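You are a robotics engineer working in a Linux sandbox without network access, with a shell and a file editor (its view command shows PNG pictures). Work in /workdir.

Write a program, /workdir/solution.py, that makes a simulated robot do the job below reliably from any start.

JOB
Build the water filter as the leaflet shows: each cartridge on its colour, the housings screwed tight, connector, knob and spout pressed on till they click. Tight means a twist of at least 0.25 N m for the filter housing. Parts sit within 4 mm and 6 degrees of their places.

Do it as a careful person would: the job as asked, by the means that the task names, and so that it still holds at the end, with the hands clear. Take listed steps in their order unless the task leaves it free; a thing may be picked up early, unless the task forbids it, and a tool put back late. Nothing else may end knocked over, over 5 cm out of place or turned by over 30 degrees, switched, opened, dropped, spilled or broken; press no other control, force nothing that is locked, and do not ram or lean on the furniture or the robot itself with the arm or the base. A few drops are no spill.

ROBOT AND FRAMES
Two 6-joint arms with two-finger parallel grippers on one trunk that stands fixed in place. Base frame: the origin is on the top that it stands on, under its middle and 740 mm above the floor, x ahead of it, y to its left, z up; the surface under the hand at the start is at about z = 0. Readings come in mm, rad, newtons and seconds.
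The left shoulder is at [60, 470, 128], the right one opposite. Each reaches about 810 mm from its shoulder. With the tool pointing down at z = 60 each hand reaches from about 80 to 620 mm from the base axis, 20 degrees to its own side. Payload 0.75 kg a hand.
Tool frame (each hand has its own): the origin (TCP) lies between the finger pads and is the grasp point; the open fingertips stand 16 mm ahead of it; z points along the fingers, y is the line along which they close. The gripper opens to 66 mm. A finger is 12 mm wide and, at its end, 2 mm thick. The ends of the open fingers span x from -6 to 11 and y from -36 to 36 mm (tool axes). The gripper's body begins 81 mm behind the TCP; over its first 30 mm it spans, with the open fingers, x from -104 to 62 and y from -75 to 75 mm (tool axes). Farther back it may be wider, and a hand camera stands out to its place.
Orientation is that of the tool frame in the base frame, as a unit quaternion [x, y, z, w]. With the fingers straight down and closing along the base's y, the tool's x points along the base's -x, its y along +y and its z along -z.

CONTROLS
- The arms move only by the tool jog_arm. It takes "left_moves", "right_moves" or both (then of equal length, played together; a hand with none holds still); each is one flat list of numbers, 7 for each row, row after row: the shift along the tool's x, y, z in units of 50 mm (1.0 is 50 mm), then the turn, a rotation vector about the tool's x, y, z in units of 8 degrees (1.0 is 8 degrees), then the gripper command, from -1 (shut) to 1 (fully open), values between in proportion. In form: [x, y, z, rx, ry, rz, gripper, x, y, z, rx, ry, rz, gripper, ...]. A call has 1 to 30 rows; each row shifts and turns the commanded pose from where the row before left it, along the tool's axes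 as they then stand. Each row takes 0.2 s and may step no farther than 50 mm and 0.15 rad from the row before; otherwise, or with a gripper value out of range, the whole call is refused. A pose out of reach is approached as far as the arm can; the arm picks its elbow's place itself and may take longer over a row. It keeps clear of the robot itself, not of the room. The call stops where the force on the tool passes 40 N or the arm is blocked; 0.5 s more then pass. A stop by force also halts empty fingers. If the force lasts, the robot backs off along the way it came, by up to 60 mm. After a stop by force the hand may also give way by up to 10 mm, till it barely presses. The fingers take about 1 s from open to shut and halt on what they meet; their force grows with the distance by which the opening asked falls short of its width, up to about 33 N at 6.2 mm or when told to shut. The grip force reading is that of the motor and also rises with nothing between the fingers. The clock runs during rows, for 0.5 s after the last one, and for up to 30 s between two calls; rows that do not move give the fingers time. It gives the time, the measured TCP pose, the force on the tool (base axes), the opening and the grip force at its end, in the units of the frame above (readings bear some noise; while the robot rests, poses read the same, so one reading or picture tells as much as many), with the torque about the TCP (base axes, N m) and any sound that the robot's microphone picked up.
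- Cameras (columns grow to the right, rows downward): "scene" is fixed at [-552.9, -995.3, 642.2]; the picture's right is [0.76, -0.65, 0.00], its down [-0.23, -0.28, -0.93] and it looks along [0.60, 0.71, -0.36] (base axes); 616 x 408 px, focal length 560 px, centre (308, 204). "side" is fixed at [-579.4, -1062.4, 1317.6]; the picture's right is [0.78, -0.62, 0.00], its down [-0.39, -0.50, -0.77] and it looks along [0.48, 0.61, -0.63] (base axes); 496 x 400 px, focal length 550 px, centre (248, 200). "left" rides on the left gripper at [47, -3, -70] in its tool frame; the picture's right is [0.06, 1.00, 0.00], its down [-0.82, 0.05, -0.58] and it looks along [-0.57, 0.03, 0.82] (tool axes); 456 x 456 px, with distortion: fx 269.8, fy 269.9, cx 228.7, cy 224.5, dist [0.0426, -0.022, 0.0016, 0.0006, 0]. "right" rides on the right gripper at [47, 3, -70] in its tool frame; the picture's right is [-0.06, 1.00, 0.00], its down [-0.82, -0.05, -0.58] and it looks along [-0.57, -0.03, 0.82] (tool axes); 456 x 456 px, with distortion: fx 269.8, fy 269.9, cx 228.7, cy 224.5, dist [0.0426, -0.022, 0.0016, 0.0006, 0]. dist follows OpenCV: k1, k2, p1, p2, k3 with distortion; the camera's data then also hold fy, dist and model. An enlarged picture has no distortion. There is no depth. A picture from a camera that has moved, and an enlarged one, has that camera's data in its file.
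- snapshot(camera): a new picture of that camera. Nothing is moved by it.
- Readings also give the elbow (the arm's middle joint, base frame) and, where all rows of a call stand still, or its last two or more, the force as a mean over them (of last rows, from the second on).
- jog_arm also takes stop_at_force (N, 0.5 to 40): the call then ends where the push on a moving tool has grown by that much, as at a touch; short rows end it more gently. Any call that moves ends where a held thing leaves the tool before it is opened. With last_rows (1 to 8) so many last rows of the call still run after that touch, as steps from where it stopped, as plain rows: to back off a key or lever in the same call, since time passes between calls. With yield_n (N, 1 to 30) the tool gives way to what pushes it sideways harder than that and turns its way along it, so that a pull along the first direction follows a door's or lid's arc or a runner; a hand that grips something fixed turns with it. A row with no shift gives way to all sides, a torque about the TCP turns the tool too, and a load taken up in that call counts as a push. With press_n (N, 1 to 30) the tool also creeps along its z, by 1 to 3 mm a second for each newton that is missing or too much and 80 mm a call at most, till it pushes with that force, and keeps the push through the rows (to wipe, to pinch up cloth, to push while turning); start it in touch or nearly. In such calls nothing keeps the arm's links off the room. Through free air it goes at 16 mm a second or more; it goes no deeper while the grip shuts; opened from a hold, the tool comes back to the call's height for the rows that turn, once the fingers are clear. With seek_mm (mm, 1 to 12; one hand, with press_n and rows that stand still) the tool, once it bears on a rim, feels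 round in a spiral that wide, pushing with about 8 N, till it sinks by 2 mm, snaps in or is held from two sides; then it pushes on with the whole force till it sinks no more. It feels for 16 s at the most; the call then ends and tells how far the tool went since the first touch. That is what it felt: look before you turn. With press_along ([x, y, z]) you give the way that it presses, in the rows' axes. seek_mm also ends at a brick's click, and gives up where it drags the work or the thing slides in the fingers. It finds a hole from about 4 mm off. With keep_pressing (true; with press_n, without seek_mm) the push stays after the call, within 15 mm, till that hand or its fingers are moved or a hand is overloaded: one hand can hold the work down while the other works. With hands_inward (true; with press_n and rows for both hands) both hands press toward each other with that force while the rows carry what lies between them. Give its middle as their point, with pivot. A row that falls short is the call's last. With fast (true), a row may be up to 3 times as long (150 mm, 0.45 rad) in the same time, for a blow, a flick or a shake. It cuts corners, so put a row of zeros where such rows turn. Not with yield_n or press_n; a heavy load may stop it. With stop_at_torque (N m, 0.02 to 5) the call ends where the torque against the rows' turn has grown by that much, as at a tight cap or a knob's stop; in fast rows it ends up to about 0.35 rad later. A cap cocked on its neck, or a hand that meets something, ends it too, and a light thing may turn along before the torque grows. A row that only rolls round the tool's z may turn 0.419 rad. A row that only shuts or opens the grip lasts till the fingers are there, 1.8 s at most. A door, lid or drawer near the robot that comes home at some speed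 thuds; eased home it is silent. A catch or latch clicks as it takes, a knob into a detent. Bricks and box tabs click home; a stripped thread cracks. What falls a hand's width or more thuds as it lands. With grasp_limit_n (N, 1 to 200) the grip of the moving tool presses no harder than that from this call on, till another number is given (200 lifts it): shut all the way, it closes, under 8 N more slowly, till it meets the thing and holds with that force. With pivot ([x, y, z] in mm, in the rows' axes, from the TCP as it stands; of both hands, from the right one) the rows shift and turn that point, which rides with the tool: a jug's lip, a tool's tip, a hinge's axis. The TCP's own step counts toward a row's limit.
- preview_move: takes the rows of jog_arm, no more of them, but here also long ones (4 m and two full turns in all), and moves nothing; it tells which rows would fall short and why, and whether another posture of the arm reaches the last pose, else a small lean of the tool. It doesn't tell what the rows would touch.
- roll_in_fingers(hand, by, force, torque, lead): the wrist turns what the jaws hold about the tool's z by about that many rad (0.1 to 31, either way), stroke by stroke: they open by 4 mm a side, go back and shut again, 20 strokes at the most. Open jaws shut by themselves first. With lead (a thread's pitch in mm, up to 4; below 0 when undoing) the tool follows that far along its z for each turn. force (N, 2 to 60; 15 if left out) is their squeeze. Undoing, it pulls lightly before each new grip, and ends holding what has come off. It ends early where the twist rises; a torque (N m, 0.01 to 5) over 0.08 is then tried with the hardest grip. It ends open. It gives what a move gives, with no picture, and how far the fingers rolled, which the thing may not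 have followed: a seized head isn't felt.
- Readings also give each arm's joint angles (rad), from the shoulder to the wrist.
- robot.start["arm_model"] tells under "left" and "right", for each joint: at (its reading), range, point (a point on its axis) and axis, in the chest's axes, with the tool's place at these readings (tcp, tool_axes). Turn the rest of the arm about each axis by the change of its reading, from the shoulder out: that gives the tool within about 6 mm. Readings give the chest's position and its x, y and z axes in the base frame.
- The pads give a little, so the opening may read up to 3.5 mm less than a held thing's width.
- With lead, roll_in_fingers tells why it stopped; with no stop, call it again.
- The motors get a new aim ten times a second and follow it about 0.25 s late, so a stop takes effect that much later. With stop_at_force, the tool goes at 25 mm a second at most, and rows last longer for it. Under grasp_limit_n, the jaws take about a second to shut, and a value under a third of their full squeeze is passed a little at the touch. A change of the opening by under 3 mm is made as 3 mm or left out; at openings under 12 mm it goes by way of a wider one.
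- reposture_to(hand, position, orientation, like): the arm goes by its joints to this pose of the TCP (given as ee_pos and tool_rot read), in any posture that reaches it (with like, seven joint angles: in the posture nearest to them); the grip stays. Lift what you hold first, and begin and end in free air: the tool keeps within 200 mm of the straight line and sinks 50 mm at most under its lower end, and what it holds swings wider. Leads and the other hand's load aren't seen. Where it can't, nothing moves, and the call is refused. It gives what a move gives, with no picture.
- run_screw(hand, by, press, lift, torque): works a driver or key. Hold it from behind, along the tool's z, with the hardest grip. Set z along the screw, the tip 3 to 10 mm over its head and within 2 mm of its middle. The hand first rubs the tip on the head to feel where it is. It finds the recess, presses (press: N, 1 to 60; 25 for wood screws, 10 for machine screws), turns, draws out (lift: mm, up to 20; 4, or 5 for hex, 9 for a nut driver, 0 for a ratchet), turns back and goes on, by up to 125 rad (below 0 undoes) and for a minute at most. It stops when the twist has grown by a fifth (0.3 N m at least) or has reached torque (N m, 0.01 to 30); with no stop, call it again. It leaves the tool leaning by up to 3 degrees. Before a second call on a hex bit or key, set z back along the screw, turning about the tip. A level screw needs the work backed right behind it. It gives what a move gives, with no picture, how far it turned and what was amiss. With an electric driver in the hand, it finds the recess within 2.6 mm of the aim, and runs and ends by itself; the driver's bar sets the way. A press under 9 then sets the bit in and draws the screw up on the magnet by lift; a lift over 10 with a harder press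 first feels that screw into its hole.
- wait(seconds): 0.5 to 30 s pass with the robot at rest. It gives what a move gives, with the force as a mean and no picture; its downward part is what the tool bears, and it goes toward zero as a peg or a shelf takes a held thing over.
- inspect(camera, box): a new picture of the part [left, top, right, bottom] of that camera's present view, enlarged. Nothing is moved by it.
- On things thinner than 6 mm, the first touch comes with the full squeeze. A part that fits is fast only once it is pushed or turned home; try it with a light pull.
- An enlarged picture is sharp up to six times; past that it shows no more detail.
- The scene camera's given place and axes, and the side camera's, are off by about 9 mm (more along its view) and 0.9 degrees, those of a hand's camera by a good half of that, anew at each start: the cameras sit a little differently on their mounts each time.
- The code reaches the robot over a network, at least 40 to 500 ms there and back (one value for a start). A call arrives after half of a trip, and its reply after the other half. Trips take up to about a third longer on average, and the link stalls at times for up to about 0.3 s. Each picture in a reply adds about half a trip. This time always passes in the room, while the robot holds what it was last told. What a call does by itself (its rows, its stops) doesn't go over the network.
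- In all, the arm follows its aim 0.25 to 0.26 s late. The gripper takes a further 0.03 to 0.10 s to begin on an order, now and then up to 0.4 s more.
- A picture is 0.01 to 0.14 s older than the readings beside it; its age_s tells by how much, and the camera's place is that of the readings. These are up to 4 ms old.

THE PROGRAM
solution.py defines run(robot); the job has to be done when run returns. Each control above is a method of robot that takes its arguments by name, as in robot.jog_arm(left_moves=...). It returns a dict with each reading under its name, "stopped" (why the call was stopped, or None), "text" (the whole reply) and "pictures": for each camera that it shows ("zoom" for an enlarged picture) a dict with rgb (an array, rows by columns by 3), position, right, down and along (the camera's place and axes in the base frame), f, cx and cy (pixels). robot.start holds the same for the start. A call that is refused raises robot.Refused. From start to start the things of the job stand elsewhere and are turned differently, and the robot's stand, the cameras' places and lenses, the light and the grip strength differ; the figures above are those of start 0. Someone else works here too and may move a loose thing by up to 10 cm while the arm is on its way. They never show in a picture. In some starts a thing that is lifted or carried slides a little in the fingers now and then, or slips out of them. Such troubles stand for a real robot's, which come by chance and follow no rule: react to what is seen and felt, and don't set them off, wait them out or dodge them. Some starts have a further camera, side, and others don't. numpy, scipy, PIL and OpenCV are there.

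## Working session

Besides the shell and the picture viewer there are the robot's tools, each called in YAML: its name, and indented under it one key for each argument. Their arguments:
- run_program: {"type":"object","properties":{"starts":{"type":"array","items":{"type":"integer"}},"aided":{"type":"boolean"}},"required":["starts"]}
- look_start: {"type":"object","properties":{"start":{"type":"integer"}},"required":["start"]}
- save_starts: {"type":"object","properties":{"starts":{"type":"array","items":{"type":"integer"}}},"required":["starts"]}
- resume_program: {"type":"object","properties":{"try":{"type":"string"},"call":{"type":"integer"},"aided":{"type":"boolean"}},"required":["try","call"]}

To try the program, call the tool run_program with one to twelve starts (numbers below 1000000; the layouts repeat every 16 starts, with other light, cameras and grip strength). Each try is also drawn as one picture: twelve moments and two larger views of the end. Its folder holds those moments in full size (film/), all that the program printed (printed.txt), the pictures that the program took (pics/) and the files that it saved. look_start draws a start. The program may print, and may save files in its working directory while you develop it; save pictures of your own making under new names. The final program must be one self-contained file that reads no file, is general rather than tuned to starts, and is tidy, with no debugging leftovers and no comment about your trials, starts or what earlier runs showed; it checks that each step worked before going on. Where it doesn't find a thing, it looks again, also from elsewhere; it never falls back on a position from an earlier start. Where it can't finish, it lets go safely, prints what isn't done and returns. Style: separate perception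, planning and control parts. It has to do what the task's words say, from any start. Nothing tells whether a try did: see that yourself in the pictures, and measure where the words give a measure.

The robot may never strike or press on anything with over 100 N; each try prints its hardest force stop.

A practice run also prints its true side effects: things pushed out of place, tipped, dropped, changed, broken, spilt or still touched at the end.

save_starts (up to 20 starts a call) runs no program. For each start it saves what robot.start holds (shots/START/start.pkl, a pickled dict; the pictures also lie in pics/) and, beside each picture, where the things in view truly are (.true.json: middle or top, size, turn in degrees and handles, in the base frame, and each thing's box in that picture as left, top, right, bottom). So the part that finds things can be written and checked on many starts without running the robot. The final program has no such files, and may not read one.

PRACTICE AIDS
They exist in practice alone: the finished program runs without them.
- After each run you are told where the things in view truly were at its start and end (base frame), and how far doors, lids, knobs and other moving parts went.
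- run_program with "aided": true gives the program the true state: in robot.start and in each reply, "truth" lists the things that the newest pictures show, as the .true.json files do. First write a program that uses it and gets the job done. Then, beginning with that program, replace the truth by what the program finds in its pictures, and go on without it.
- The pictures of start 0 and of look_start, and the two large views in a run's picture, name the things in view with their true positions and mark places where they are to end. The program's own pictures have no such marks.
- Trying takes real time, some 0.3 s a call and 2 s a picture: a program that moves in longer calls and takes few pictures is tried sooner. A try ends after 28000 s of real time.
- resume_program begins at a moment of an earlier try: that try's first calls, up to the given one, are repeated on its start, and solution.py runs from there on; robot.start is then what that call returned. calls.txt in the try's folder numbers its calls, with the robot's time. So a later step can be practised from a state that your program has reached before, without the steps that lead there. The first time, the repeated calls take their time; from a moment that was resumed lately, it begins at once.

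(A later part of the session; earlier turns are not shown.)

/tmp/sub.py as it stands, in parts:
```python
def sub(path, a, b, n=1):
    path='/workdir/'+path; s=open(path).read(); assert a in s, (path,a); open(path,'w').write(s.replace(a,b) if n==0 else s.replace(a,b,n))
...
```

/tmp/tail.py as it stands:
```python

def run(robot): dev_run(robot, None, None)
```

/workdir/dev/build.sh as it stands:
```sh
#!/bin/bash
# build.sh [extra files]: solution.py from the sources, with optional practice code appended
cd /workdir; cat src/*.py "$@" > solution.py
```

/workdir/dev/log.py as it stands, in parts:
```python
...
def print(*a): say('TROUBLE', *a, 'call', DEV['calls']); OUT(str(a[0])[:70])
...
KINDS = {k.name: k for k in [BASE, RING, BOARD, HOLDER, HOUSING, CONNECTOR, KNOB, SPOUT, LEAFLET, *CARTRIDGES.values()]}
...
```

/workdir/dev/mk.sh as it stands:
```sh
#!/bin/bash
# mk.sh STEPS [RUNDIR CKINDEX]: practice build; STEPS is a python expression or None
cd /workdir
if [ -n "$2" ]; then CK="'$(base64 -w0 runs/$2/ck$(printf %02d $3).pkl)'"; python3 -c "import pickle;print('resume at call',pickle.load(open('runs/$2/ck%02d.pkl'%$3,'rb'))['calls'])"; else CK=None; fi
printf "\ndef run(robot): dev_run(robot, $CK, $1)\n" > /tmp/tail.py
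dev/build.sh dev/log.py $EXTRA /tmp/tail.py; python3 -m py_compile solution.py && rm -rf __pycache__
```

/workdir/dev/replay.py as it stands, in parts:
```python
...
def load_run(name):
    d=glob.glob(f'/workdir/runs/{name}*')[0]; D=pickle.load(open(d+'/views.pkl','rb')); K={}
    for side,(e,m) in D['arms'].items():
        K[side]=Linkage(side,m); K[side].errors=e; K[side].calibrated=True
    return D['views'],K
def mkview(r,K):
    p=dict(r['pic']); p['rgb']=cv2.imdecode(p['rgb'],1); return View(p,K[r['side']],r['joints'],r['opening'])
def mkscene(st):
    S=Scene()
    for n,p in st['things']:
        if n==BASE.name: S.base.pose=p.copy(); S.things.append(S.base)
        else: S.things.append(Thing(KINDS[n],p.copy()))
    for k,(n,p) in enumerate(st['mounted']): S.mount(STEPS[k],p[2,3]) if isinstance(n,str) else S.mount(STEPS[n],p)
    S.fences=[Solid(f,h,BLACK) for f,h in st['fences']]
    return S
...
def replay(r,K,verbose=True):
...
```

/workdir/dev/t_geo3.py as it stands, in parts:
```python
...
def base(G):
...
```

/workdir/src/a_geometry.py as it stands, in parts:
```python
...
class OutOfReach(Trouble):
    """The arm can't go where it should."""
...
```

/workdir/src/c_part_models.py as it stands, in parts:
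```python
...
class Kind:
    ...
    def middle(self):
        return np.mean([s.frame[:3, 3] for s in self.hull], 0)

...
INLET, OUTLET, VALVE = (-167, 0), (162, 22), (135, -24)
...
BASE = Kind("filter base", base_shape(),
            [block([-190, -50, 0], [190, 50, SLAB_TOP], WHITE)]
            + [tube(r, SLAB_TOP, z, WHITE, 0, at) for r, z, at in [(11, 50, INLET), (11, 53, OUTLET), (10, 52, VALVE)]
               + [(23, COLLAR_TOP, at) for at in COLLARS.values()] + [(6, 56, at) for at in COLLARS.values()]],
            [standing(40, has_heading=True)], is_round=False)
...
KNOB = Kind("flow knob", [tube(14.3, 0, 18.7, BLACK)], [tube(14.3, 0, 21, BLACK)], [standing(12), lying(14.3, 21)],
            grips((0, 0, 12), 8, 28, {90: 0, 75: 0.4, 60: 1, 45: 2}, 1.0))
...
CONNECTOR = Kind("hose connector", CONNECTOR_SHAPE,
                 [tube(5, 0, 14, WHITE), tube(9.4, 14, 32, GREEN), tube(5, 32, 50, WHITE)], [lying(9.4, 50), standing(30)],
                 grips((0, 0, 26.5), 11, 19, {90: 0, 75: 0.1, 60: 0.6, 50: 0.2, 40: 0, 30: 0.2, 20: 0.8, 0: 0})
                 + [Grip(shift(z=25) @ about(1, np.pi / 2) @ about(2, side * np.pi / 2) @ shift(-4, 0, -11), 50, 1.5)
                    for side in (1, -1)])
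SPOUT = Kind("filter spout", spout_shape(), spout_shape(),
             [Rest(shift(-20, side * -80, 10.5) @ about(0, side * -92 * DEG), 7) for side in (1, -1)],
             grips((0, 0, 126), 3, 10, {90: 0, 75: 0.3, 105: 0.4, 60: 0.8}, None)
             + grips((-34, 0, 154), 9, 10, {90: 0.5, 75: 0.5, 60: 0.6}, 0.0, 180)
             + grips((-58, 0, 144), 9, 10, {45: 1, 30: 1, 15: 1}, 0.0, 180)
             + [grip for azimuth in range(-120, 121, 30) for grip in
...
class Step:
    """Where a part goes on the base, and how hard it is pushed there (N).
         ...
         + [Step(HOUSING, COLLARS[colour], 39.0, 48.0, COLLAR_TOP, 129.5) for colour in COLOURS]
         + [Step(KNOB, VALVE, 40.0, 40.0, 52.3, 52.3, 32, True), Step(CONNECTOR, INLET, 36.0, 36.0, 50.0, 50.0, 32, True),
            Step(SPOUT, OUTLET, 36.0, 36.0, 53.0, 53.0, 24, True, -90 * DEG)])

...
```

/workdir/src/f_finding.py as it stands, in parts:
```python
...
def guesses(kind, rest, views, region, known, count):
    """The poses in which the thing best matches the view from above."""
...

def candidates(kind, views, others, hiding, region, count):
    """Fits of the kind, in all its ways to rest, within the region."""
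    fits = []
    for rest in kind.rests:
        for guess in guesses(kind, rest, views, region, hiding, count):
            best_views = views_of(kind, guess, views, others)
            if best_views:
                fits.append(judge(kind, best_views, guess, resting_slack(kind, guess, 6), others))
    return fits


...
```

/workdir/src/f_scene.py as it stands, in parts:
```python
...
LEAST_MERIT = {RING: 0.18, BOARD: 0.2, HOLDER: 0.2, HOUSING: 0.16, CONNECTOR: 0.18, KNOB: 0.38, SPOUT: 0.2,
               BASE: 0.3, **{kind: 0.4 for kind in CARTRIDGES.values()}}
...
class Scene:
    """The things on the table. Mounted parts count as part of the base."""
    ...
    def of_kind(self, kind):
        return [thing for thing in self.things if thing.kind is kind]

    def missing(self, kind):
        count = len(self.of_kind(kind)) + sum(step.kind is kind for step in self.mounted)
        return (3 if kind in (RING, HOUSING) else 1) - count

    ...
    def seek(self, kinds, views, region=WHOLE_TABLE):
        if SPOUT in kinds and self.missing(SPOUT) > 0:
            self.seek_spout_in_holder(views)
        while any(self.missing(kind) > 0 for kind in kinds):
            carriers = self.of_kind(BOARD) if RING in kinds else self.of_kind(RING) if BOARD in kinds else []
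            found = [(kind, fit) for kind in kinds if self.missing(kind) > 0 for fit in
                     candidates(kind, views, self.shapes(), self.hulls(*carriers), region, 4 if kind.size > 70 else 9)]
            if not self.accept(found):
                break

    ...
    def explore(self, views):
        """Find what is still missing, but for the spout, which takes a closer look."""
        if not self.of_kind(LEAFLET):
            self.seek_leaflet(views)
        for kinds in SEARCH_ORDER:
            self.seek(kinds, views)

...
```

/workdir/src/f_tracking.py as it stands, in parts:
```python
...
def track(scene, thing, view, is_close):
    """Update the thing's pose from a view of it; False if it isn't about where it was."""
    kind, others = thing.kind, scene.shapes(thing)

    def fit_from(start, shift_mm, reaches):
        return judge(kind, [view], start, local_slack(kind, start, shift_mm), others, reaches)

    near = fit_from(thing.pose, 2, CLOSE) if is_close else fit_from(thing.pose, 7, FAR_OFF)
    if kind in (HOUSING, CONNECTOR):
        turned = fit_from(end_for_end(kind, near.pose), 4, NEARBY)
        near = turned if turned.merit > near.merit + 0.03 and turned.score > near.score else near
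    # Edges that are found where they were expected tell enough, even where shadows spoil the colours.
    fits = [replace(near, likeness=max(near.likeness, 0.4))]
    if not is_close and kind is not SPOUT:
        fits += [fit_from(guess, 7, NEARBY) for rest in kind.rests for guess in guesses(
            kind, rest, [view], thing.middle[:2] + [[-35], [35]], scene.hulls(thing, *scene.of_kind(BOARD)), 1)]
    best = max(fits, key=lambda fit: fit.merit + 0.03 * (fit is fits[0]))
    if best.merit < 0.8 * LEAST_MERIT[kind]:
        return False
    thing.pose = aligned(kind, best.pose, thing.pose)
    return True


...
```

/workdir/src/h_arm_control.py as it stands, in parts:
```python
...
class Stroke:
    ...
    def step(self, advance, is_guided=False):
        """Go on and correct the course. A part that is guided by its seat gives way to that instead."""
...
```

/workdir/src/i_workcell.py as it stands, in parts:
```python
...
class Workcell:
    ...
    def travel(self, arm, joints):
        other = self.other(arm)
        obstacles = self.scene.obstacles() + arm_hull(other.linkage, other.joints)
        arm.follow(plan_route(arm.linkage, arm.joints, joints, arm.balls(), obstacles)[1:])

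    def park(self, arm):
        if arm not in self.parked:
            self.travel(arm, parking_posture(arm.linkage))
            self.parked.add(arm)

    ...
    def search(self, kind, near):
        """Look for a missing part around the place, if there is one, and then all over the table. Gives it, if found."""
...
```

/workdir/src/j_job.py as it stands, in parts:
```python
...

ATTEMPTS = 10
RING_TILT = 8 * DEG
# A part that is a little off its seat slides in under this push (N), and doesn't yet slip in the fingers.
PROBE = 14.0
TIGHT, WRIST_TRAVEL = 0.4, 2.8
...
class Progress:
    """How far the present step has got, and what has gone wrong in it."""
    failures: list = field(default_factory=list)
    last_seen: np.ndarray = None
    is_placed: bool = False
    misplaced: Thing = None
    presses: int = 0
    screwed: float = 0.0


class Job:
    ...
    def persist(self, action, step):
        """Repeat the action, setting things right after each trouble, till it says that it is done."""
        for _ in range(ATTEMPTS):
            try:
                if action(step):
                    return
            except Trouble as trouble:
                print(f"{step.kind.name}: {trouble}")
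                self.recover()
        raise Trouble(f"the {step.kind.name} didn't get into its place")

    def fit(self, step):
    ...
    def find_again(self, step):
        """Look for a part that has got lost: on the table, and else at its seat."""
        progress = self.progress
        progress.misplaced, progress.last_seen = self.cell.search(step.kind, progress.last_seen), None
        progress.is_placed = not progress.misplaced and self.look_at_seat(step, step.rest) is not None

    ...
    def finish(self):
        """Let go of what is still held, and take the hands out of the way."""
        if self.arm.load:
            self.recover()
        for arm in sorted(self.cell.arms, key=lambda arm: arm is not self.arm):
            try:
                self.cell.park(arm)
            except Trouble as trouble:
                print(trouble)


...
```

View /tmp/m.png

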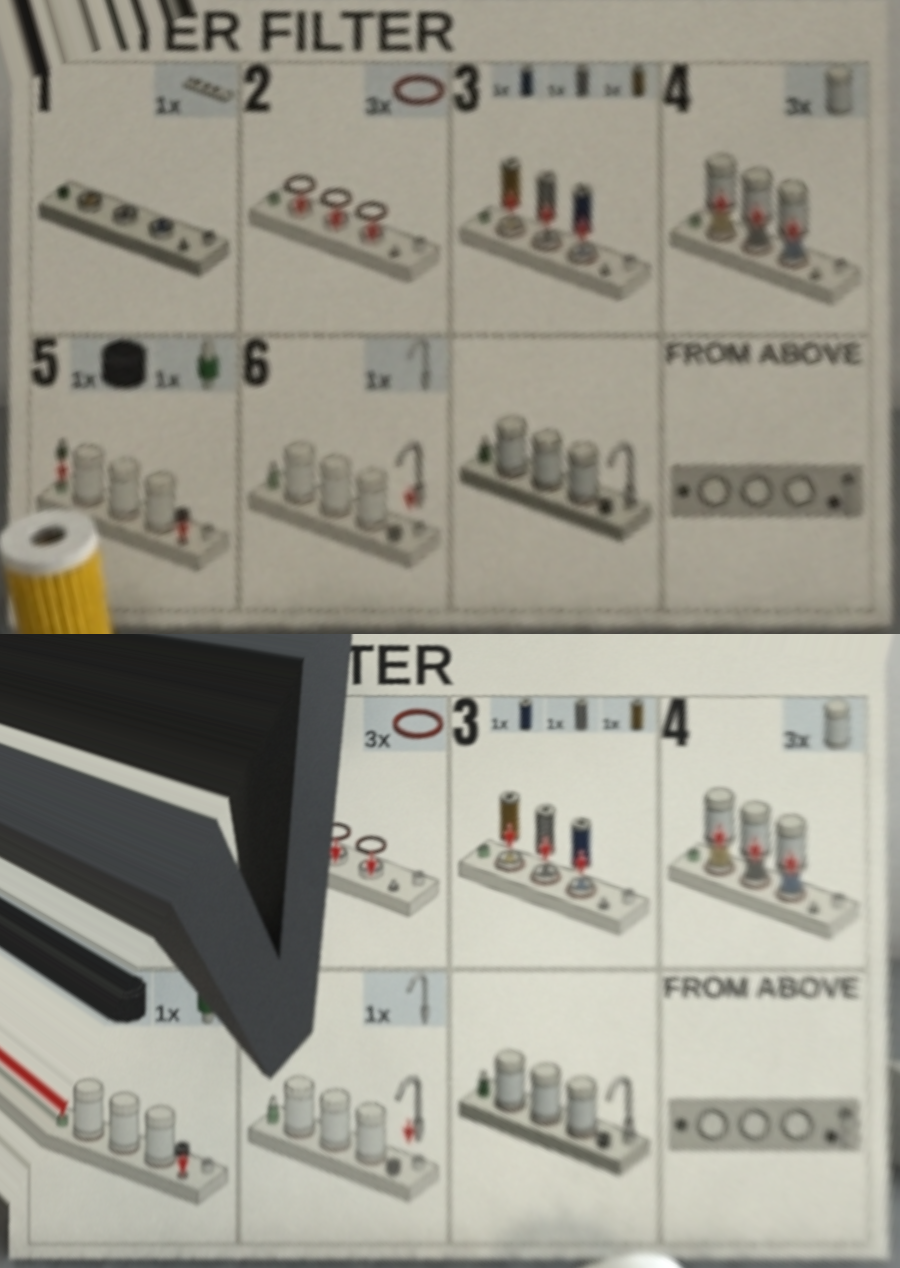

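```bash
cd /workdir; cat > /tmp/e6.py <<'EOF'
exec(open('/tmp/sub.py').read())
sub('src/c_part_models.py', '''         + [Step(KNOB, VALVE, 40.0, 40.0, 52.3, 52.3, 32, True), Step(CONNECTOR, INLET, 36.0, 36.0, 50.0, 50.0, 32, True),
''', '''         + [Step(CONNECTOR, INLET, 36.0, 36.0, 50.0, 50.0, 32, True),
            Step(KNOB, VALVE, 40.0, 40.0, 52.3, 52.3, 32, True),
''')
sub('src/f_scene.py', '''region, 4 if kind.size > 70 else 9)]''', '''region)]''')
sub('src/f_finding.py', '''def candidates(kind, views, others, hiding, region, count):''', '''def candidates(kind, views, others, hiding, region):''')
sub('src/f_finding.py', '''guesses(kind, rest, views, region, hiding, count):
            best_views''', '''guesses(kind, rest, views, region, hiding, 7 if kind.size > 70 else 9):
            best_views''')
sub('src/f_tracking.py', '''    if best.merit < 0.8 * LEAST_MERIT[kind]:''', '''    if best.merit < 0.8 * LEAST_MERIT[kind] or best.score < 0.3:''')
sub('src/i_workcell.py', '''        other = self.other(arm)
        obstacles''', '''        if np.isnan(joints).any():
            raise OutOfReach("the place is out of reach")
        other = self.other(arm)
        obstacles''')
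sub('src/j_job.py', '''        """Look for a part that has got lost: on the table, and else at its seat."""
        progress = self.progress
        progress.misplaced, progress.last_seen = self.cell.search(step.kind, progress.last_seen), None
''', '''        """Look for a lost part: by turns near where it was and all over the table, and else at its seat."""
        progress = self.progress
        progress.searches += 1
        near, progress.last_seen = progress.last_seen if progress.searches % 2 else None, None
        progress.misplaced = self.cell.search(step.kind, near)
''')
sub('src/j_job.py', '''    presses: int = 0
''', '''    searches: int = 0
    presses: int = 0
''')
sub('src/j_job.py', '''                if action(step):
                    return
            except Trouble as trouble:''', '''                if action(step):
                    return
            except SETBACKS as trouble:''')
sub('src/j_job.py', '''                return
            except Trouble as trouble:
                print(trouble)

    def finish''', '''                return
            except SETBACKS as trouble:
                print(trouble)

    def finish''')
sub('src/j_job.py', '''                self.cell.park(arm)
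            except Trouble as trouble:''', '''                self.cell.park(arm)
            except SETBACKS as trouble:''')
sub('src/j_job.py', '''    except Trouble as trouble:
        print(f"Given up''', '''    except SETBACKS as trouble:
        print(f"Given up''')
sub('src/j_job.py', '''ATTEMPTS = 10
''', '''ATTEMPTS = 10
# A fit or a plan that has no solution raises a ValueError.
SETBACKS = (Trouble, ValueError)
''')
EOF
python3 /tmp/e6.py; cat dev/t2[0-9].py | head -0; ls dev; cat > dev/a_tmp.py <<'EOF'
exec(open('/workdir/dev/replay.py').read().split("if __name__")[0])
runs=(sorted(glob.glob('/workdir/runs/054_start*'))+sorted(glob.glob('/workdir/runs/047_start*')))[int(sys.argv[1])::2]
for d in runs:
    R,K=load_run(os.path.basename(d))
    ck=pickle.load(open(d+'/ck00.pkl','rb')); calls=ck['calls']
    n=sum(r['call']<=calls for r in R)-3
    views=[mkview(r,K) for r in R[:n]]
    old=mkscene(ck['scene']); S=Scene(); S.base.pose=old.base.pose; S.things.append(S.base)
    t=time.time(); S.explore(views)
    diff=[(x.kind.name,x.middle.round()) for x in S.things if min([np.linalg.norm(x.middle-y.middle) for y in old.of_kind(x.kind)]+[1e3])>10]
    print(d[-11:],n,'missing',[k.name for k in KINDS.values() if k not in (BASE,SPOUT) and S.missing(k)>0],'changed',diff,'%.0fs'%(time.time()-t),flush=True)
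EOF
cd dev; (python3 a_tmp.py 0 > /tmp/o0.txt &  python3 a_tmp.py 1 > /tmp/o1.txt; wait); cat /tmp/o0.txt /tmp/o1.txt
```

```text
a_tmp.py
build.sh
c1.py
cal.pkl
cal3.pkl
common.py
e1.py
e10.py
e11.py
e12.py
e13.py
e13b.py
e14.py
e15.py
e16.py
e17.py
e2.py
e3.py
e4.py
e5.py
e6.py
e7.py
e8.py
e9.py
log.py
mk.sh
p_servo.py
replay.py
t1.py
t10.py
t11.py
t12.py
t13.py
t14.py
t15.py
t16.py
t17.py
t18.py
t19.py
t2.py
t20.py
t21.py
t22.py
t23.py
t24.py
t25.py
t26.py
t3.py
t4.py
t5.py
t6.py
t7.py
t8.py
t9.py
t_base0.py
t_cal3.py
t_cal4.py
t_cover.py
t_err.py
t_err2.py
t_geo0.py
t_geo1.py
t_geo2.py
t_geo3.py
t_geo4.py
t_geo5.py
t_hand.py
t_kin.py
t_kin2.py
t_lay.py
t_parts.py
t_stiff.py
x_cal.py
x_fit.py
x_lib.py
x_ring.py
054_start64 28 missing [] changed [] 40s
054_start66 28 missing [] changed [] 38s
054_start68 28 missing [] changed [] 42s
054_start70 28 missing [] changed [] 41s
054_start74 28 missing [] changed [] 41s
054_start76 40 missing [] changed [] 43s
047_start48 28 missing [] changed [] 39s
047_start51 28 missing [] changed [] 40s
047_start53 28 missing [] changed [] 39s
047_start55 28 missing [] changed [] 41s
047_start57 28 missing [] changed [] 40s
047_start62 28 missing [] changed [] 40s
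054_start65 28 missing [] changed [] 39s
054_start67 28 missing [] changed [] 37s
054_start69 28 missing [] changed [('filter housing', array([ 235., -394.,   28.]))] 41s
054_start71 28 missing [] changed [] 43s
054_start75 40 missing [] changed [('filter housing', array([ 210., -230.,   28.]))] 47s
054_start77 40 missing [] changed [] 43s
047_start49 28 missing [] changed [] 43s
047_start52 28 missing [] changed [] 42s
047_start54 28 missing [] changed [] 39s
047_start56 28 missing [] changed [] 43s
047_start61 40 missing [] changed [] 47s
047_start63 28 missing [] changed [] 37s
```

```bash
cd /workdir; dev/mk.sh None
```

```text
(no output)
```

run_program:
  starts: [72,73,78,79,82,88,89,90,91,92,94,95]
  aided: true

```text
start 72: the program ran to its end; ended at 2088 s after 1413 calls; force stops 0; side effects: none; picture: runs/055_start72/film.png
truly, at the start (base frame, mm): filter base middle [275.0, -36.0, 29.0], turned -90.0 degrees; sealing ring middle [315.0, 235.0, 17.0], turned -92.0 degrees; sediment cartridge middle [369.0, 24.0, 48.0], turned -137.0 degrees; sealing ring middle [405.0, 232.0, 17.0], turned -92.0 degrees; carbon cartridge middle [334.0, 339.0, 48.0], turned -42.0 degrees; sealing ring middle [495.0, 229.0, 17.0], turned -92.0 degrees; mineral cartridge middle [462.0, 37.0, 48.0], turned 52.0 degrees; filter housing middle [230.0, -432.0, 28.0], turned 90.0 degrees; filter housing middle [431.0, -211.0, 28.0], turned 156.0 degrees; filter housing middle [428.0, -73.0, 28.0], turned 154.0 degrees; hose connector middle [186.0, -201.0, 10.0], turned -97.0 degrees; flow knob middle [122.0, -238.0, 11.0], turned -83.0 degrees; filter spout middle [478.0, -480.0, 85.0], turned -57.0 degrees; ribbed board middle [405.0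, 232.0, 7.0], turned -92.0 degrees; filter leaflet middle [613.0, -38.0, 133.0], turned -91.0 degrees; spout holder middle [468.0, -440.0, 13.0], turned -116.0 degrees
truly, at the end (base frame, mm): filter base middle [275.0, -36.0, 29.0], turned -89.0 degrees; sealing ring middle [275.0, -102.0, 37.0], turned 101.0 degrees; sediment cartridge middle [275.0, 69.0, 82.0], turned -123.0 degrees; sealing ring middle [275.0, 68.0, 37.0], turned 118.0 degrees; carbon cartridge middle [275.0, -17.0, 82.0], turned -87.0 degrees; sealing ring middle [276.0, -17.0, 37.0], turned 82.0 degrees; mineral cartridge middle [276.0, -102.0, 82.0], turned 127.0 degrees; filter housing middle [276.0, -101.0, 90.0], turned -36.0 degrees; filter housing middle [275.0, -16.0, 90.0], turned -166.0 degrees; filter housing middle [274.0, 69.0, 90.0], turned 21.0 degrees; hose connector middle [274.0, 131.0, 61.0], turned 18.0 degrees; flow knob middle [252.0, -172.0, 51.0], turned -75.0 degrees; filter spout middle [265.0, -199.0, 116.0], turned -89.0 degrees; red cross handle middle [265.0, -605.0, 14.0], turned -70.0 degrees; blue cross handle middle [265.0, -705.0, 14.0], turned -30.0 degrees; valve shroud middle [370.0, -600.0, 14.0], turned -90.0 degrees
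filter housing: it isn't where it was
flow knob: it doesn't go into its place
there is no room to put the flow knob down
there is no room to put the flow knob down
there is no room to put the flow knob down
flow knob: there is none to be seen
flow knob: it isn't where it was
DONE calls 1412 real 3329

start 73: the program ran to its end; ended at 1359 s after 1186 calls; force stops 0; side effects: none; picture: runs/055_start73/film.png
truly, at the start (base frame, mm): filter base middle [211.0, 67.0, 29.0], turned -121.0 degrees; sealing ring middle [226.0, 325.0, 17.0], turned -85.0 degrees; sediment cartridge middle [528.0, 416.0, 48.0], turned -67.0 degrees; sealing ring middle [316.0, 333.0, 17.0], turned -85.0 degrees; carbon cartridge middle [418.0, 424.0, 48.0], turned 58.0 degrees; sealing ring middle [406.0, 340.0, 17.0], turned -85.0 degrees; mineral cartridge middle [293.0, 453.0, 48.0], turned -151.0 degrees; filter housing middle [387.0, -414.0, 28.0], turned 156.0 degrees; filter housing middle [201.0, -201.0, 28.0], turned 132.0 degrees; filter housing middle [165.0, -336.0, 28.0], turned 130.0 degrees; hose connector middle [491.0, -270.0, 10.0], turned 76.0 degrees; flow knob middle [444.0, -29.0, 11.0], turned -30.0 degrees; filter spout middle [385.0, -317.0, 85.0], turned -22.0 degrees; ribbed board middle [316.0, 333.0, 7.0], turned -85.0 degrees; filter leaflet middle [594.0, 25.0, 133.0], turned -88.0 degrees; spout holder middle [354.0, -289.0, 13.0], turned -82.0 degrees
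truly, at the end (base frame, mm): filter base middle [211.0, 65.0, 29.0], turned -121.0 degrees; sealing ring middle [222.0, 83.0, 37.0], turned 113.0 degrees; sediment cartridge middle [264.0, 156.0, 82.0], turned 173.0 degrees; sealing ring middle [178.0, 9.0, 37.0], turned 108.0 degrees; carbon cartridge middle [221.0, 83.0, 82.0], turned -136.0 degrees; sealing ring middle [265.0, 156.0, 37.0], turned -57.0 degrees; mineral cartridge middle [177.0, 10.0, 82.0], turned -166.0 degrees; filter housing middle [264.0, 156.0, 90.0], turned 33.0 degrees; filter housing middle [221.0, 82.0, 90.0], turned -52.0 degrees; filter housing middle [178.0, 9.0, 90.0], turned -67.0 degrees; hose connector middle [296.0, 209.0, 61.0], turned -26.0 degrees; flow knob middle [122.0, -39.0, 51.0], turned -61.0 degrees; filter spout middle [119.0, -68.0, 116.0], turned -122.0 degrees; blue cross handle middle [265.0, -605.0, 14.0], turned -30.0 degrees; valve shroud middle [370.0, -595.0, 14.0], turned -90.0 degrees; red cross handle middle [265.0, -505.0, 14.0], turned -70.0 degrees
DONE calls 1185 real 2121

start 78: the program ran to its end; ended at 1872 s after 1363 calls; force stops 0; side effects: none; picture: runs/055_start78/film.png
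truly, at the start (base frame, mm): filter base middle [153.0, -58.0, 29.0], turned 96.0 degrees; sealing ring middle [166.0, 224.0, 17.0], turned -72.0 degrees; sediment cartridge middle [363.0, 104.0, 48.0], turned -2.0 degrees; sealing ring middle [252.0, 252.0, 17.0], turned -72.0 degrees; carbon cartridge middle [474.0, 366.0, 48.0], turned -19.0 degrees; sealing ring middle [337.0, 281.0, 17.0], turned -72.0 degrees; mineral cartridge middle [312.0, 415.0, 48.0], turned 107.0 degrees; filter housing middle [311.0, -256.0, 28.0], turned -76.0 degrees; filter housing middle [430.0, -130.0, 28.0], turned -7.0 degrees; filter housing middle [335.0, -38.0, 28.0], turned 144.0 degrees; hose connector middle [401.0, -398.0, 10.0], turned -110.0 degrees; flow knob middle [387.0, -212.0, 11.0], turned 87.0 degrees; filter spout middle [478.0, -469.0, 85.0], turned -11.0 degrees; ribbed board middle [252.0, 252.0, 7.0], turned -72.0 degrees; filter leaflet middle [609.0, -38.0, 133.0], turned -88.0 degrees; spout holder middle [443.0, -448.0, 13.0], turned -71.0 degrees
truly, at the end (base frame, mm): filter base middle [151.0, -75.0, 29.0], turned 96.0 degrees; sealing ring middle [144.0, -10.0, 37.0], turned -33.0 degrees; sediment cartridge middle [162.0, -179.0, 82.0], turned -9.0 degrees; sealing ring middle [162.0, -179.0, 37.0], turned -80.0 degrees; carbon cartridge middle [152.0, -95.0, 82.0], turned -101.0 degrees; sealing ring middle [154.0, -95.0, 37.0], turned -23.0 degrees; mineral cartridge middle [144.0, -10.0, 82.0], turned 83.0 degrees; filter housing middle [162.0, -180.0, 90.0], turned -31.0 degrees; filter housing middle [144.0, -10.0, 90.0], turned -135.0 degrees; filter housing middle [153.0, -95.0, 90.0], turned 13.0 degrees; hose connector middle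 [168.0, -241.0, 62.0], turned -81.0 degrees; flow knob middle [161.0, 62.0, 51.0], turned 95.0 degrees; filter spout middle [145.0, 89.0, 116.0], turned 99.0 degrees; red cross handle middle [265.0, -605.0, 14.0], turned -70.0 degrees; blue cross handle middle [265.0, -705.0, 14.0], turned -30.0 degrees; valve shroud middle [370.0, -600.0, 14.0], turned -90.0 degrees
flow knob: the arm is at the end of its reach
DONE calls 1361 real 3091

start 79: the program ran to its end; ended at 1465 s after 1058 calls; force stops 0; side effects: none; picture: runs/055_start79/film.png
truly, at the start (base frame, mm): filter base middle [183.0, 61.0, 29.0], turned 92.0 degrees; sealing ring middle [195.0, 366.0, 17.0], turned -100.0 degrees; sediment cartridge middle [343.0, 201.0, 48.0], turned -149.0 degrees; sealing ring middle [283.0, 350.0, 17.0], turned -100.0 degrees; carbon cartridge middle [545.0, 422.0, 48.0], turned 83.0 degrees; sealing ring middle [372.0, 334.0, 17.0], turned -100.0 degrees; mineral cartridge middle [379.0, 127.0, 48.0], turned 124.0 degrees; filter housing middle [53.0, -208.0, 28.0], turned -158.0 degrees; filter housing middle [273.0, -271.0, 28.0], turned -36.0 degrees; filter housing middle [96.0, -317.0, 28.0], turned -19.0 degrees; hose connector middle [495.0, -215.0, 10.0], turned 145.0 degrees; flow knob middle [331.0, -115.0, 11.0], turned 158.0 degrees; filter spout middle [422.0, -285.0, 85.0], turned -39.0 degrees; spout holder middle [400.0, -249.0, 13.0], turned -99.0 degrees; filter leaflet middle [602.0, 128.0, 133.0], turned -92.0 degrees; ribbed board middle [283.0, 350.0, 7.0], turned -100.0 degrees
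truly, at the end (base frame, mm): filter base middle [183.0, 60.0, 29.0], turned 91.0 degrees; sealing ring middle [181.0, 124.0, 37.0], turned -113.0 degrees; sediment cartridge middle [186.0, -46.0, 82.0], turned 152.0 degrees; sealing ring middle [187.0, -44.0, 37.0], turned 114.0 degrees; carbon cartridge middle [184.0, 40.0, 82.0], turned -6.0 degrees; sealing ring middle [184.0, 39.0, 37.0], turned -67.0 degrees; mineral cartridge middle [181.0, 125.0, 82.0], turned 66.0 degrees; filter housing middle [186.0, -45.0, 90.0], turned -80.0 degrees; filter housing middle [184.0, 40.0, 90.0], turned -22.0 degrees; filter housing middle [182.0, 125.0, 90.0], turned -107.0 degrees; hose connector middle [187.0, -107.0, 61.0], turned -83.0 degrees; flow knob middle [204.0, 195.0, 51.0], turned 86.0 degrees; filter spout middle [191.0, 222.0, 116.0], turned 91.0 degrees; blue cross handle middle [265.0, -605.0, 14.0], turned -30.0 degrees; valve shroud middle [370.0, -595.0, 14.0], turned -90.0 degrees; red cross handle middle [265.0, -505.0, 14.0], turned -70.0 degrees
DONE calls 1057 real 2153

start 82: the program ran to its end; ended at 1701 s after 1064 calls; force stops 0; side effects: none; picture: runs/055_start82/film.png
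truly, at the start (base frame, mm): filter base middle [305.0, 135.0, 29.0], turned -91.0 degrees; sealing ring middle [254.0, 406.0, 17.0], turned -91.0 degrees; sediment cartridge middle [433.0, 301.0, 48.0], turned 149.0 degrees; sealing ring middle [344.0, 404.0, 17.0], turned -91.0 degrees; carbon cartridge middle [136.0, 337.0, 48.0], turned -63.0 degrees; sealing ring middle [434.0, 403.0, 17.0], turned -91.0 degrees; mineral cartridge middle [295.0, 511.0, 48.0], turned 149.0 degrees; filter housing middle [90.0, -292.0, 28.0], turned -5.0 degrees; filter housing middle [252.0, -118.0, 28.0], turned 179.0 degrees; filter housing middle [441.0, 132.0, 28.0], turned 58.0 degrees; hose connector middle [456.0, -20.0, 10.0], turned 131.0 degrees; flow knob middle [114.0, -72.0, 11.0], turned -108.0 degrees; filter spout middle [356.0, -307.0, 85.0], turned -37.0 degrees; valve shroud middle [370.0, -495.0, 14.0], turned -90.0 degrees; valve shroud middle [370.0, -400.0, 14.0], turned -90.0 degrees; blue cross handle middle [265.0, -505.0, 14.0], turned -30.0 degrees
truly, at the end (base frame, mm): filter base middle [304.0, 135.0, 29.0], turned -91.0 degrees; sealing ring middle [303.0, 71.0, 37.0], turned 59.0 degrees; sediment cartridge middle [306.0, 241.0, 82.0], turned 88.0 degrees; sealing ring middle [306.0, 241.0, 37.0], turned 32.0 degrees; carbon cartridge middle [305.0, 155.0, 82.0], turned -5.0 degrees; sealing ring middle [305.0, 155.0, 37.0], turned -47.0 degrees; mineral cartridge middle [303.0, 70.0, 82.0], turned -38.0 degrees; filter housing middle [303.0, 70.0, 90.0], turned -81.0 degrees; filter housing middle [306.0, 240.0, 90.0], turned 35.0 degrees; filter housing middle [305.0, 155.0, 90.0], turned 172.0 degrees; hose connector middle [307.0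, 302.0, 61.0], turned 95.0 degrees; flow knob middle [278.0, 1.0, 51.0], turned -62.0 degrees; filter spout middle [290.0, -26.0, 116.0], turned -91.0 degrees; blue cross handle middle [265.0, -505.0, 14.0], turned -30.0 degrees; valve shroud middle [370.0, -495.0, 14.0], turned -90.0 degrees; red cross handle middle [265.0, -405.0, 14.0], turned -70.0 degrees
filter housing: the fingers don't get around it
DONE calls 1062 real 2477

start 88: the program ran to its end; ended at 1371 s after 1093 calls; force stops 0; side effects: none; picture: runs/055_start88/film.png
truly, at the start (base frame, mm): filter base middle [275.0, -36.0, 29.0], turned -90.0 degrees; sealing ring middle [315.0, 235.0, 17.0], turned -92.0 degrees; sediment cartridge middle [369.0, 24.0, 48.0], turned -137.0 degrees; sealing ring middle [405.0, 232.0, 17.0], turned -92.0 degrees; carbon cartridge middle [334.0, 339.0, 48.0], turned -42.0 degrees; sealing ring middle [495.0, 229.0, 17.0], turned -92.0 degrees; mineral cartridge middle [462.0, 37.0, 48.0], turned 52.0 degrees; filter housing middle [230.0, -432.0, 28.0], turned 90.0 degrees; filter housing middle [431.0, -211.0, 28.0], turned 156.0 degrees; filter housing middle [428.0, -73.0, 28.0], turned 154.0 degrees; hose connector middle [186.0, -201.0, 10.0], turned -97.0 degrees; flow knob middle [122.0, -238.0, 11.0], turned -83.0 degrees; filter spout middle [478.0, -480.0, 85.0], turned -57.0 degrees; ribbed board middle [405.0, 232.0, 7.0], turned -92.0 degrees; filter leaflet middle [613.0, -38.0, 133.0], turned -91.0 degrees; spout holder middle [468.0, -440.0, 13.0], turned -116.0 degrees
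truly, at the end (base frame, mm): filter base middle [274.0, -37.0, 29.0], turned -90.0 degrees; sealing ring middle [273.0, -18.0, 37.0], turned 73.0 degrees; sediment cartridge middle [273.0, 68.0, 82.0], turned -3.0 degrees; sealing ring middle [274.0, 68.0, 37.0], turned -142.0 degrees; carbon cartridge middle [274.0, -17.0, 82.0], turned -42.0 degrees; sealing ring middle [275.0, -102.0, 37.0], turned -79.0 degrees; mineral cartridge middle [275.0, -102.0, 82.0], turned 81.0 degrees; filter housing middle [230.0, -432.0, 28.0], turned 90.0 degrees; filter housing middle [274.0, -17.0, 90.0], turned -171.0 degrees; filter housing middle [273.0, 68.0, 90.0], turned 21.0 degrees; hose connector middle [186.0, -201.0, 10.0], turned -97.0 degrees; flow knob middle [122.0, -238.0, 11.0], turned -83.0 degrees; filter spout middle [478.0, -480.0, 85.0], turned -57.0 degrees; red cross handle middle [265.0, -605.0, 14.0], turned -70.0 degrees; blue cross handle middle [265.0, -705.0, 14.0], turned -30.0 degrees; valve shroud middle [370.0, -600.0, 14.0], turned -90.0 degrees
filter housing: it can't be made out from close by
filter housing: it can't be made out from close by
filter housing: it can't be made out from close by
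filter housing: it can't be made out from close by
filter housing: it can't be made out from close by
filter housing: it can't be made out from close by
filter housing: it can't be made out from close by
filter housing: it can't be made out from close by
filter housing: it can't be made out from close by
filter housing: it has gone from its place
GIVEN UP the filter housing didn't get into its place call 1092

start 89: the program ran to its end; ended at 1748 s after 1190 calls; force stops 0; side effects: none; picture: runs/055_start89/film.png
truly, at the start (base frame, mm): filter base middle [211.0, 67.0, 29.0], turned -121.0 degrees; sealing ring middle [226.0, 325.0, 17.0], turned -85.0 degrees; sediment cartridge middle [528.0, 416.0, 48.0], turned -67.0 degrees; sealing ring middle [316.0, 332.0, 17.0], turned -85.0 degrees; carbon cartridge middle [418.0, 423.0, 48.0], turned 58.0 degrees; sealing ring middle [406.0, 340.0, 17.0], turned -85.0 degrees; mineral cartridge middle [293.0, 453.0, 48.0], turned -151.0 degrees; filter housing middle [387.0, -414.0, 28.0], turned 156.0 degrees; filter housing middle [201.0, -201.0, 28.0], turned 132.0 degrees; filter housing middle [164.0, -336.0, 28.0], turned 130.0 degrees; hose connector middle [491.0, -270.0, 10.0], turned 76.0 degrees; flow knob middle [444.0, -29.0, 11.0], turned -30.0 degrees; filter spout middle [384.0, -317.0, 85.0], turned -22.0 degrees; ribbed board middle [316.0, 332.0, 7.0], turned -85.0 degrees; spout holder middle [353.0, -290.0, 13.0], turned -82.0 degrees; filter leaflet middle [594.0, 25.0, 133.0], turned -88.0 degrees
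truly, at the end (base frame, mm): filter base middle [209.0, 67.0, 29.0], turned -121.0 degrees; sealing ring middle [264.0, 157.0, 37.0], turned -142.0 degrees; sediment cartridge middle [263.0, 157.0, 82.0], turned 173.0 degrees; sealing ring middle [175.0, 11.0, 37.0], turned -142.0 degrees; carbon cartridge middle [220.0, 85.0, 82.0], turned -77.0 degrees; sealing ring middle [220.0, 84.0, 37.0], turned -61.0 degrees; mineral cartridge middle [176.0, 12.0, 82.0], turned 143.0 degrees; filter housing middle [263.0, 157.0, 90.0], turned 56.0 degrees; filter housing middle [220.0, 84.0, 90.0], turned 161.0 degrees; filter housing middle [176.0, 11.0, 90.0], turned -65.0 degrees; hose connector middle [295.0, 211.0, 61.0], turned -28.0 degrees; flow knob middle [119.0, -36.0, 51.0], turned -61.0 degrees; filter spout middle [117.0, -66.0, 116.0], turned -122.0 degrees; blue cross handle middle [265.0, -605.0, 14.0], turned -30.0 degrees; valve shroud middle [370.0, -595.0, 14.0], turned -90.0 degrees; red cross handle middle [265.0, -505.0, 14.0], turned -70.0 degrees
filter housing: it has gone from its place
DONE calls 1189 real 2549

start 90: the program ran to its end; ended at 1354 s after 991 calls; force stops 0; side effects: none; picture: runs/055_start90/film.png
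truly, at the start (base frame, mm): filter base middle [283.0, 106.0, 29.0], turned -85.0 degrees; sealing ring middle [252.0, 359.0, 17.0], turned -92.0 degrees; sediment cartridge middle [306.0, 529.0, 48.0], turned 147.0 degrees; sealing ring middle [342.0, 356.0, 17.0], turned -92.0 degrees; carbon cartridge middle [586.0, 433.0, 48.0], turned -3.0 degrees; sealing ring middle [431.0, 352.0, 17.0], turned -92.0 degrees; mineral cartridge middle [67.0, 217.0, 48.0], turned -164.0 degrees; filter housing middle [274.0, -211.0, 28.0], turned 100.0 degrees; filter housing middle [450.0, -45.0, 28.0], turned -145.0 degrees; filter housing middle [447.0, 68.0, 28.0], turned 100.0 degrees; hose connector middle [178.0, -82.0, 10.0], turned 112.0 degrees; flow knob middle [86.0, -191.0, 11.0], turned 26.0 degrees; filter spout middle [491.0, -248.0, 85.0], turned -24.0 degrees; ribbed board middle [342.0, 356.0, 7.0], turned -92.0 degrees; spout holder middle [461.0, -219.0, 13.0], turned -84.0 degrees; filter leaflet middle [609.0, 100.0, 133.0], turned -90.0 degrees
truly, at the end (base frame, mm): filter base middle [284.0, 106.0, 29.0], turned -85.0 degrees; sealing ring middle [289.0, 40.0, 37.0], turned -75.0 degrees; sediment cartridge middle [275.0, 210.0, 82.0], turned 122.0 degrees; sealing ring middle [275.0, 210.0, 37.0], turned -88.0 degrees; carbon cartridge middle [282.0, 125.0, 82.0], turned -58.0 degrees; sealing ring middle [282.0, 126.0, 37.0], turned -57.0 degrees; mineral cartridge middle [289.0, 42.0, 82.0], turned -159.0 degrees; filter housing middle [274.0, 211.0, 90.0], turned 28.0 degrees; filter housing middle [289.0, 41.0, 90.0], turned -62.0 degrees; filter housing middle [282.0, 126.0, 90.0], turned 179.0 degrees; hose connector middle [269.0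, 272.0, 61.0], turned 36.0 degrees; flow knob middle [271.0, -31.0, 51.0], turned -14.0 degrees; filter spout middle [286.0, -57.0, 116.0], turned -85.0 degrees; blue cross handle middle [265.0, -555.0, 14.0], turned -30.0 degrees; valve shroud middle [370.0, -545.0, 14.0], turned -90.0 degrees; red cross handle middle [265.0, -455.0, 14.0], turned -70.0 degrees
DONE calls 989 real 2044

start 91: the program ran to its end; ended at 1393 s after 1196 calls; force stops 0; side effects: none; picture: runs/055_start91/film.png
truly, at the start (base frame, mm): filter base middle [372.0, 157.0, 29.0], turned 80.0 degrees; sealing ring middle [232.0, 420.0, 17.0], turned -94.0 degrees; sediment cartridge middle [524.0, 460.0, 48.0], turned -3.0 degrees; sealing ring middle [321.0, 413.0, 17.0], turned -94.0 degrees; carbon cartridge middle [243.0, 506.0, 48.0], turned -24.0 degrees; sealing ring middle [411.0, 407.0, 17.0], turned -94.0 degrees; mineral cartridge middle [171.0, 609.0, 48.0], turned -3.0 degrees; filter housing middle [206.0, -228.0, 28.0], turned -13.0 degrees; filter housing middle [208.0, -90.0, 28.0], turned 121.0 degrees; filter housing middle [332.0, -118.0, 28.0], turned 147.0 degrees; hose connector middle [137.0, -266.0, 10.0], turned -141.0 degrees; flow knob middle [177.0, 118.0, 11.0], turned 31.0 degrees; filter spout middle [403.0, -296.0, 85.0], turned -33.0 degrees; valve shroud middle [370.0, -495.0, 14.0], turned -90.0 degrees; valve shroud middle [370.0, -400.0, 14.0], turned -90.0 degrees; blue cross handle middle [265.0, -505.0, 14.0], turned -30.0 degrees
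truly, at the end (base frame, mm): filter base middle [368.0, 157.0, 29.0], turned 79.0 degrees; sealing ring middle [347.0, 53.0, 37.0], turned 73.0 degrees; sediment cartridge middle [348.0, 54.0, 82.0], turned 32.0 degrees; sealing ring middle [379.0, 220.0, 37.0], turned 144.0 degrees; carbon cartridge middle [363.0, 137.0, 82.0], turned -95.0 degrees; sealing ring middle [365.0, 137.0, 37.0], turned 112.0 degrees; mineral cartridge middle [379.0, 221.0, 82.0], turned -148.0 degrees; filter housing middle [347.0, 54.0, 90.0], turned -79.0 degrees; filter housing middle [364.0, 137.0, 90.0], turned 163.0 degrees; filter housing middle [380.0, 221.0, 90.0], turned 58.0 degrees; hose connector middle [335.0, -7.0, 61.0], turned -97.0 degrees; flow knob middle [417.0, 285.0, 51.0], turned -55.0 degrees; filter spout middle [410.0, 316.0, 116.0], turned 82.0 degrees; blue cross handle middle [265.0, -505.0, 14.0], turned -30.0 degrees; valve shroud middle [370.0, -495.0, 14.0], turned -90.0 degrees; red cross handle middle [265.0, -405.0, 14.0], turned -70.0 degrees
sealing ring: the left arm stopped: stopped in row 1 (left hand): the 
DONE calls 1195 real 2282

start 92: the program ran to its end; ended at 1317 s after 1116 calls; force stops 0; side effects: none; picture: runs/055_start92/film.png
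truly, at the start (base frame, mm): filter base middle [127.0, 200.0, 29.0], turned 23.0 degrees; sealing ring middle [279.0, 456.0, 17.0], turned -92.0 degrees; sediment cartridge middle [444.0, 588.0, 48.0], turned 143.0 degrees; sealing ring middle [369.0, 453.0, 17.0], turned -92.0 degrees; carbon cartridge middle [195.0, 539.0, 48.0], turned -59.0 degrees; sealing ring middle [459.0, 449.0, 17.0], turned -92.0 degrees; mineral cartridge middle [182.0, 399.0, 48.0], turned 154.0 degrees; filter housing middle [201.0, -14.0, 51.0], turned -76.0 degrees; filter housing middle [517.0, -124.0, 28.0], turned 83.0 degrees; filter housing middle [393.0, 116.0, 28.0], turned -176.0 degrees; hose connector middle [160.0, -58.0, 10.0], turned 21.0 degrees; flow knob middle [92.0, 29.0, 11.0], turned 36.0 degrees; filter spout middle [355.0, -88.0, 85.0], turned -41.0 degrees; valve shroud middle [320.0, -445.0, 14.0], turned -90.0 degrees; valve shroud middle [320.0, -350.0, 14.0], turned -90.0 degrees; blue cross handle middle [215.0, -455.0, 14.0], turned -30.0 degrees
truly, at the end (base frame, mm): filter base middle [128.0, 200.0, 29.0], turned 23.0 degrees; sealing ring middle [188.0, 226.0, 37.0], turned 17.0 degrees; sediment cartridge middle [31.0, 158.0, 82.0], turned 90.0 degrees; sealing ring middle [31.0, 158.0, 37.0], turned -67.0 degrees; carbon cartridge middle [110.0, 193.0, 82.0], turned -171.0 degrees; sealing ring middle [110.0, 192.0, 37.0], turned -86.0 degrees; mineral cartridge middle [188.0, 226.0, 82.0], turned 42.0 degrees; filter housing middle [109.0, 193.0, 90.0], turned -14.0 degrees; filter housing middle [187.0, 226.0, 90.0], turned 79.0 degrees; filter housing middle [31.0, 159.0, 90.0], turned 16.0 degrees; hose connector middle [-26.0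, 134.0, 62.0], turned -68.0 degrees; flow knob middle [261.0, 232.0, 51.0], turned 28.0 degrees; filter spout middle [281.0, 254.0, 116.0], turned 23.0 degrees; blue cross handle middle [215.0, -455.0, 14.0], turned -30.0 degrees; valve shroud middle [320.0, -445.0, 14.0], turned -90.0 degrees; ribbed board middle [363.0, 453.0, 7.0], turned -92.0 degrees
filter housing: it has gone from its place
filter housing: it has gone from its place
DONE calls 1115 real 2020

start 94: the program ran to its end; ended at 1979 s after 1412 calls; force stops 0; side effects: none; picture: runs/055_start94/film.png
truly, at the start (base frame, mm): filter base middle [153.0, -58.0, 29.0], turned 96.0 degrees; sealing ring middle [166.0, 224.0, 17.0], turned -72.0 degrees; sediment cartridge middle [363.0, 104.0, 48.0], turned -2.0 degrees; sealing ring middle [252.0, 252.0, 17.0], turned -72.0 degrees; carbon cartridge middle [474.0, 366.0, 48.0], turned -19.0 degrees; sealing ring middle [337.0, 280.0, 17.0], turned -72.0 degrees; mineral cartridge middle [312.0, 415.0, 48.0], turned 107.0 degrees; filter housing middle [311.0, -256.0, 28.0], turned -76.0 degrees; filter housing middle [430.0, -130.0, 28.0], turned -7.0 degrees; filter housing middle [335.0, -38.0, 28.0], turned 144.0 degrees; hose connector middle [401.0, -398.0, 10.0], turned -110.0 degrees; flow knob middle [387.0, -212.0, 11.0], turned 87.0 degrees; filter spout middle [478.0, -469.0, 85.0], turned -11.0 degrees; ribbed board middle [252.0, 252.0, 7.0], turned -72.0 degrees; filter leaflet middle [609.0, -39.0, 133.0], turned -88.0 degrees; spout holder middle [443.0, -448.0, 13.0], turned -71.0 degrees
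truly, at the end (base frame, mm): filter base middle [139.0, -96.0, 29.0], turned 96.0 degrees; sealing ring middle [150.0, -200.0, 37.0], turned 47.0 degrees; sediment cartridge middle [151.0, -200.0, 82.0], turned -8.0 degrees; sealing ring middle [132.0, -31.0, 37.0], turned 42.0 degrees; carbon cartridge middle [140.0, -116.0, 82.0], turned -86.0 degrees; sealing ring middle [142.0, -115.0, 37.0], turned -19.0 degrees; mineral cartridge middle [131.0, -31.0, 82.0], turned -21.0 degrees; filter housing middle [150.0, -200.0, 90.0], turned -30.0 degrees; filter housing middle [131.0, -31.0, 90.0], turned -59.0 degrees; filter housing middle [141.0, -116.0, 90.0], turned 14.0 degrees; hose connector middle [157.0, -262.0, 61.0], turned -12.0 degrees; flow knob middle [147.0, 41.0, 51.0], turned 19.0 degrees; filter spout middle [132.0, 66.0, 116.0], turned 95.0 degrees; red cross handle middle [265.0, -605.0, 14.0], turned -70.0 degrees; blue cross handle middle [265.0, -705.0, 14.0], turned -30.0 degrees; blue spoon jar middle [250.0, 805.0, 35.0], turned -90.0 degrees
flow knob: it doesn't go into its place
there is no room to put the flow knob down
there is no room to put the flow knob down
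there is no room to put the flow knob down
flow knob: there is none to be seen
flow knob: it isn't where it was
DONE calls 1411 real 3524

start 95: the program ran to its end; ended at 1344 s after 1100 calls; force stops 0; side effects: none; picture: runs/055_start95/film.png
truly, at the start (base frame, mm): filter base middle [183.0, 61.0, 29.0], turned 92.0 degrees; sealing ring middle [195.0, 366.0, 17.0], turned -100.0 degrees; sediment cartridge middle [343.0, 201.0, 48.0], turned -149.0 degrees; sealing ring middle [283.0, 350.0, 17.0], turned -100.0 degrees; carbon cartridge middle [545.0, 422.0, 48.0], turned 83.0 degrees; sealing ring middle [372.0, 334.0, 17.0], turned -100.0 degrees; mineral cartridge middle [379.0, 127.0, 48.0], turned 124.0 degrees; filter housing middle [53.0, -208.0, 28.0], turned -158.0 degrees; filter housing middle [273.0, -271.0, 28.0], turned -36.0 degrees; filter housing middle [96.0, -317.0, 28.0], turned -19.0 degrees; hose connector middle [495.0, -215.0, 10.0], turned 145.0 degrees; flow knob middle [331.0, -115.0, 11.0], turned 158.0 degrees; filter spout middle [422.0, -285.0, 85.0], turned -39.0 degrees; spout holder middle [400.0, -249.0, 13.0], turned -99.0 degrees; filter leaflet middle [602.0, 128.0, 133.0], turned -92.0 degrees; ribbed board middle [283.0, 350.0, 7.0], turned -100.0 degrees
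truly, at the end (base frame, mm): filter base middle [183.0, 62.0, 29.0], turned 91.0 degrees; sealing ring middle [181.0, 126.0, 37.0], turned -41.0 degrees; sediment cartridge middle [186.0, -43.0, 82.0], turned 137.0 degrees; sealing ring middle [186.0, -42.0, 37.0], turned 8.0 degrees; carbon cartridge middle [183.0, 42.0, 82.0], turned 23.0 degrees; sealing ring middle [183.0, 41.0, 37.0], turned -64.0 degrees; mineral cartridge middle [181.0, 127.0, 82.0], turned -131.0 degrees; filter housing middle [185.0, -43.0, 90.0], turned -80.0 degrees; filter housing middle [183.0, 42.0, 90.0], turned -21.0 degrees; filter housing middle [181.0, 127.0, 90.0], turned -50.0 degrees; flow knob middle [203.0, 198.0, 51.0], turned 149.0 degrees; filter spout middle [190.0, 226.0, 116.0], turned 95.0 degrees; blue cross handle middle [265.0, -605.0, 14.0], turned -30.0 degrees; valve shroud middle [370.0, -595.0, 14.0], turned -90.0 degrees; red cross handle middle [265.0, -505.0, 14.0], turned -70.0 degrees; valve shroud middle [370.0, -500.0, 14.0], turned -90.0 degrees
sealing ring: the fingers met something on their way
flow knob: it can't be made out from close by
DONE calls 1099 real 2054
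```

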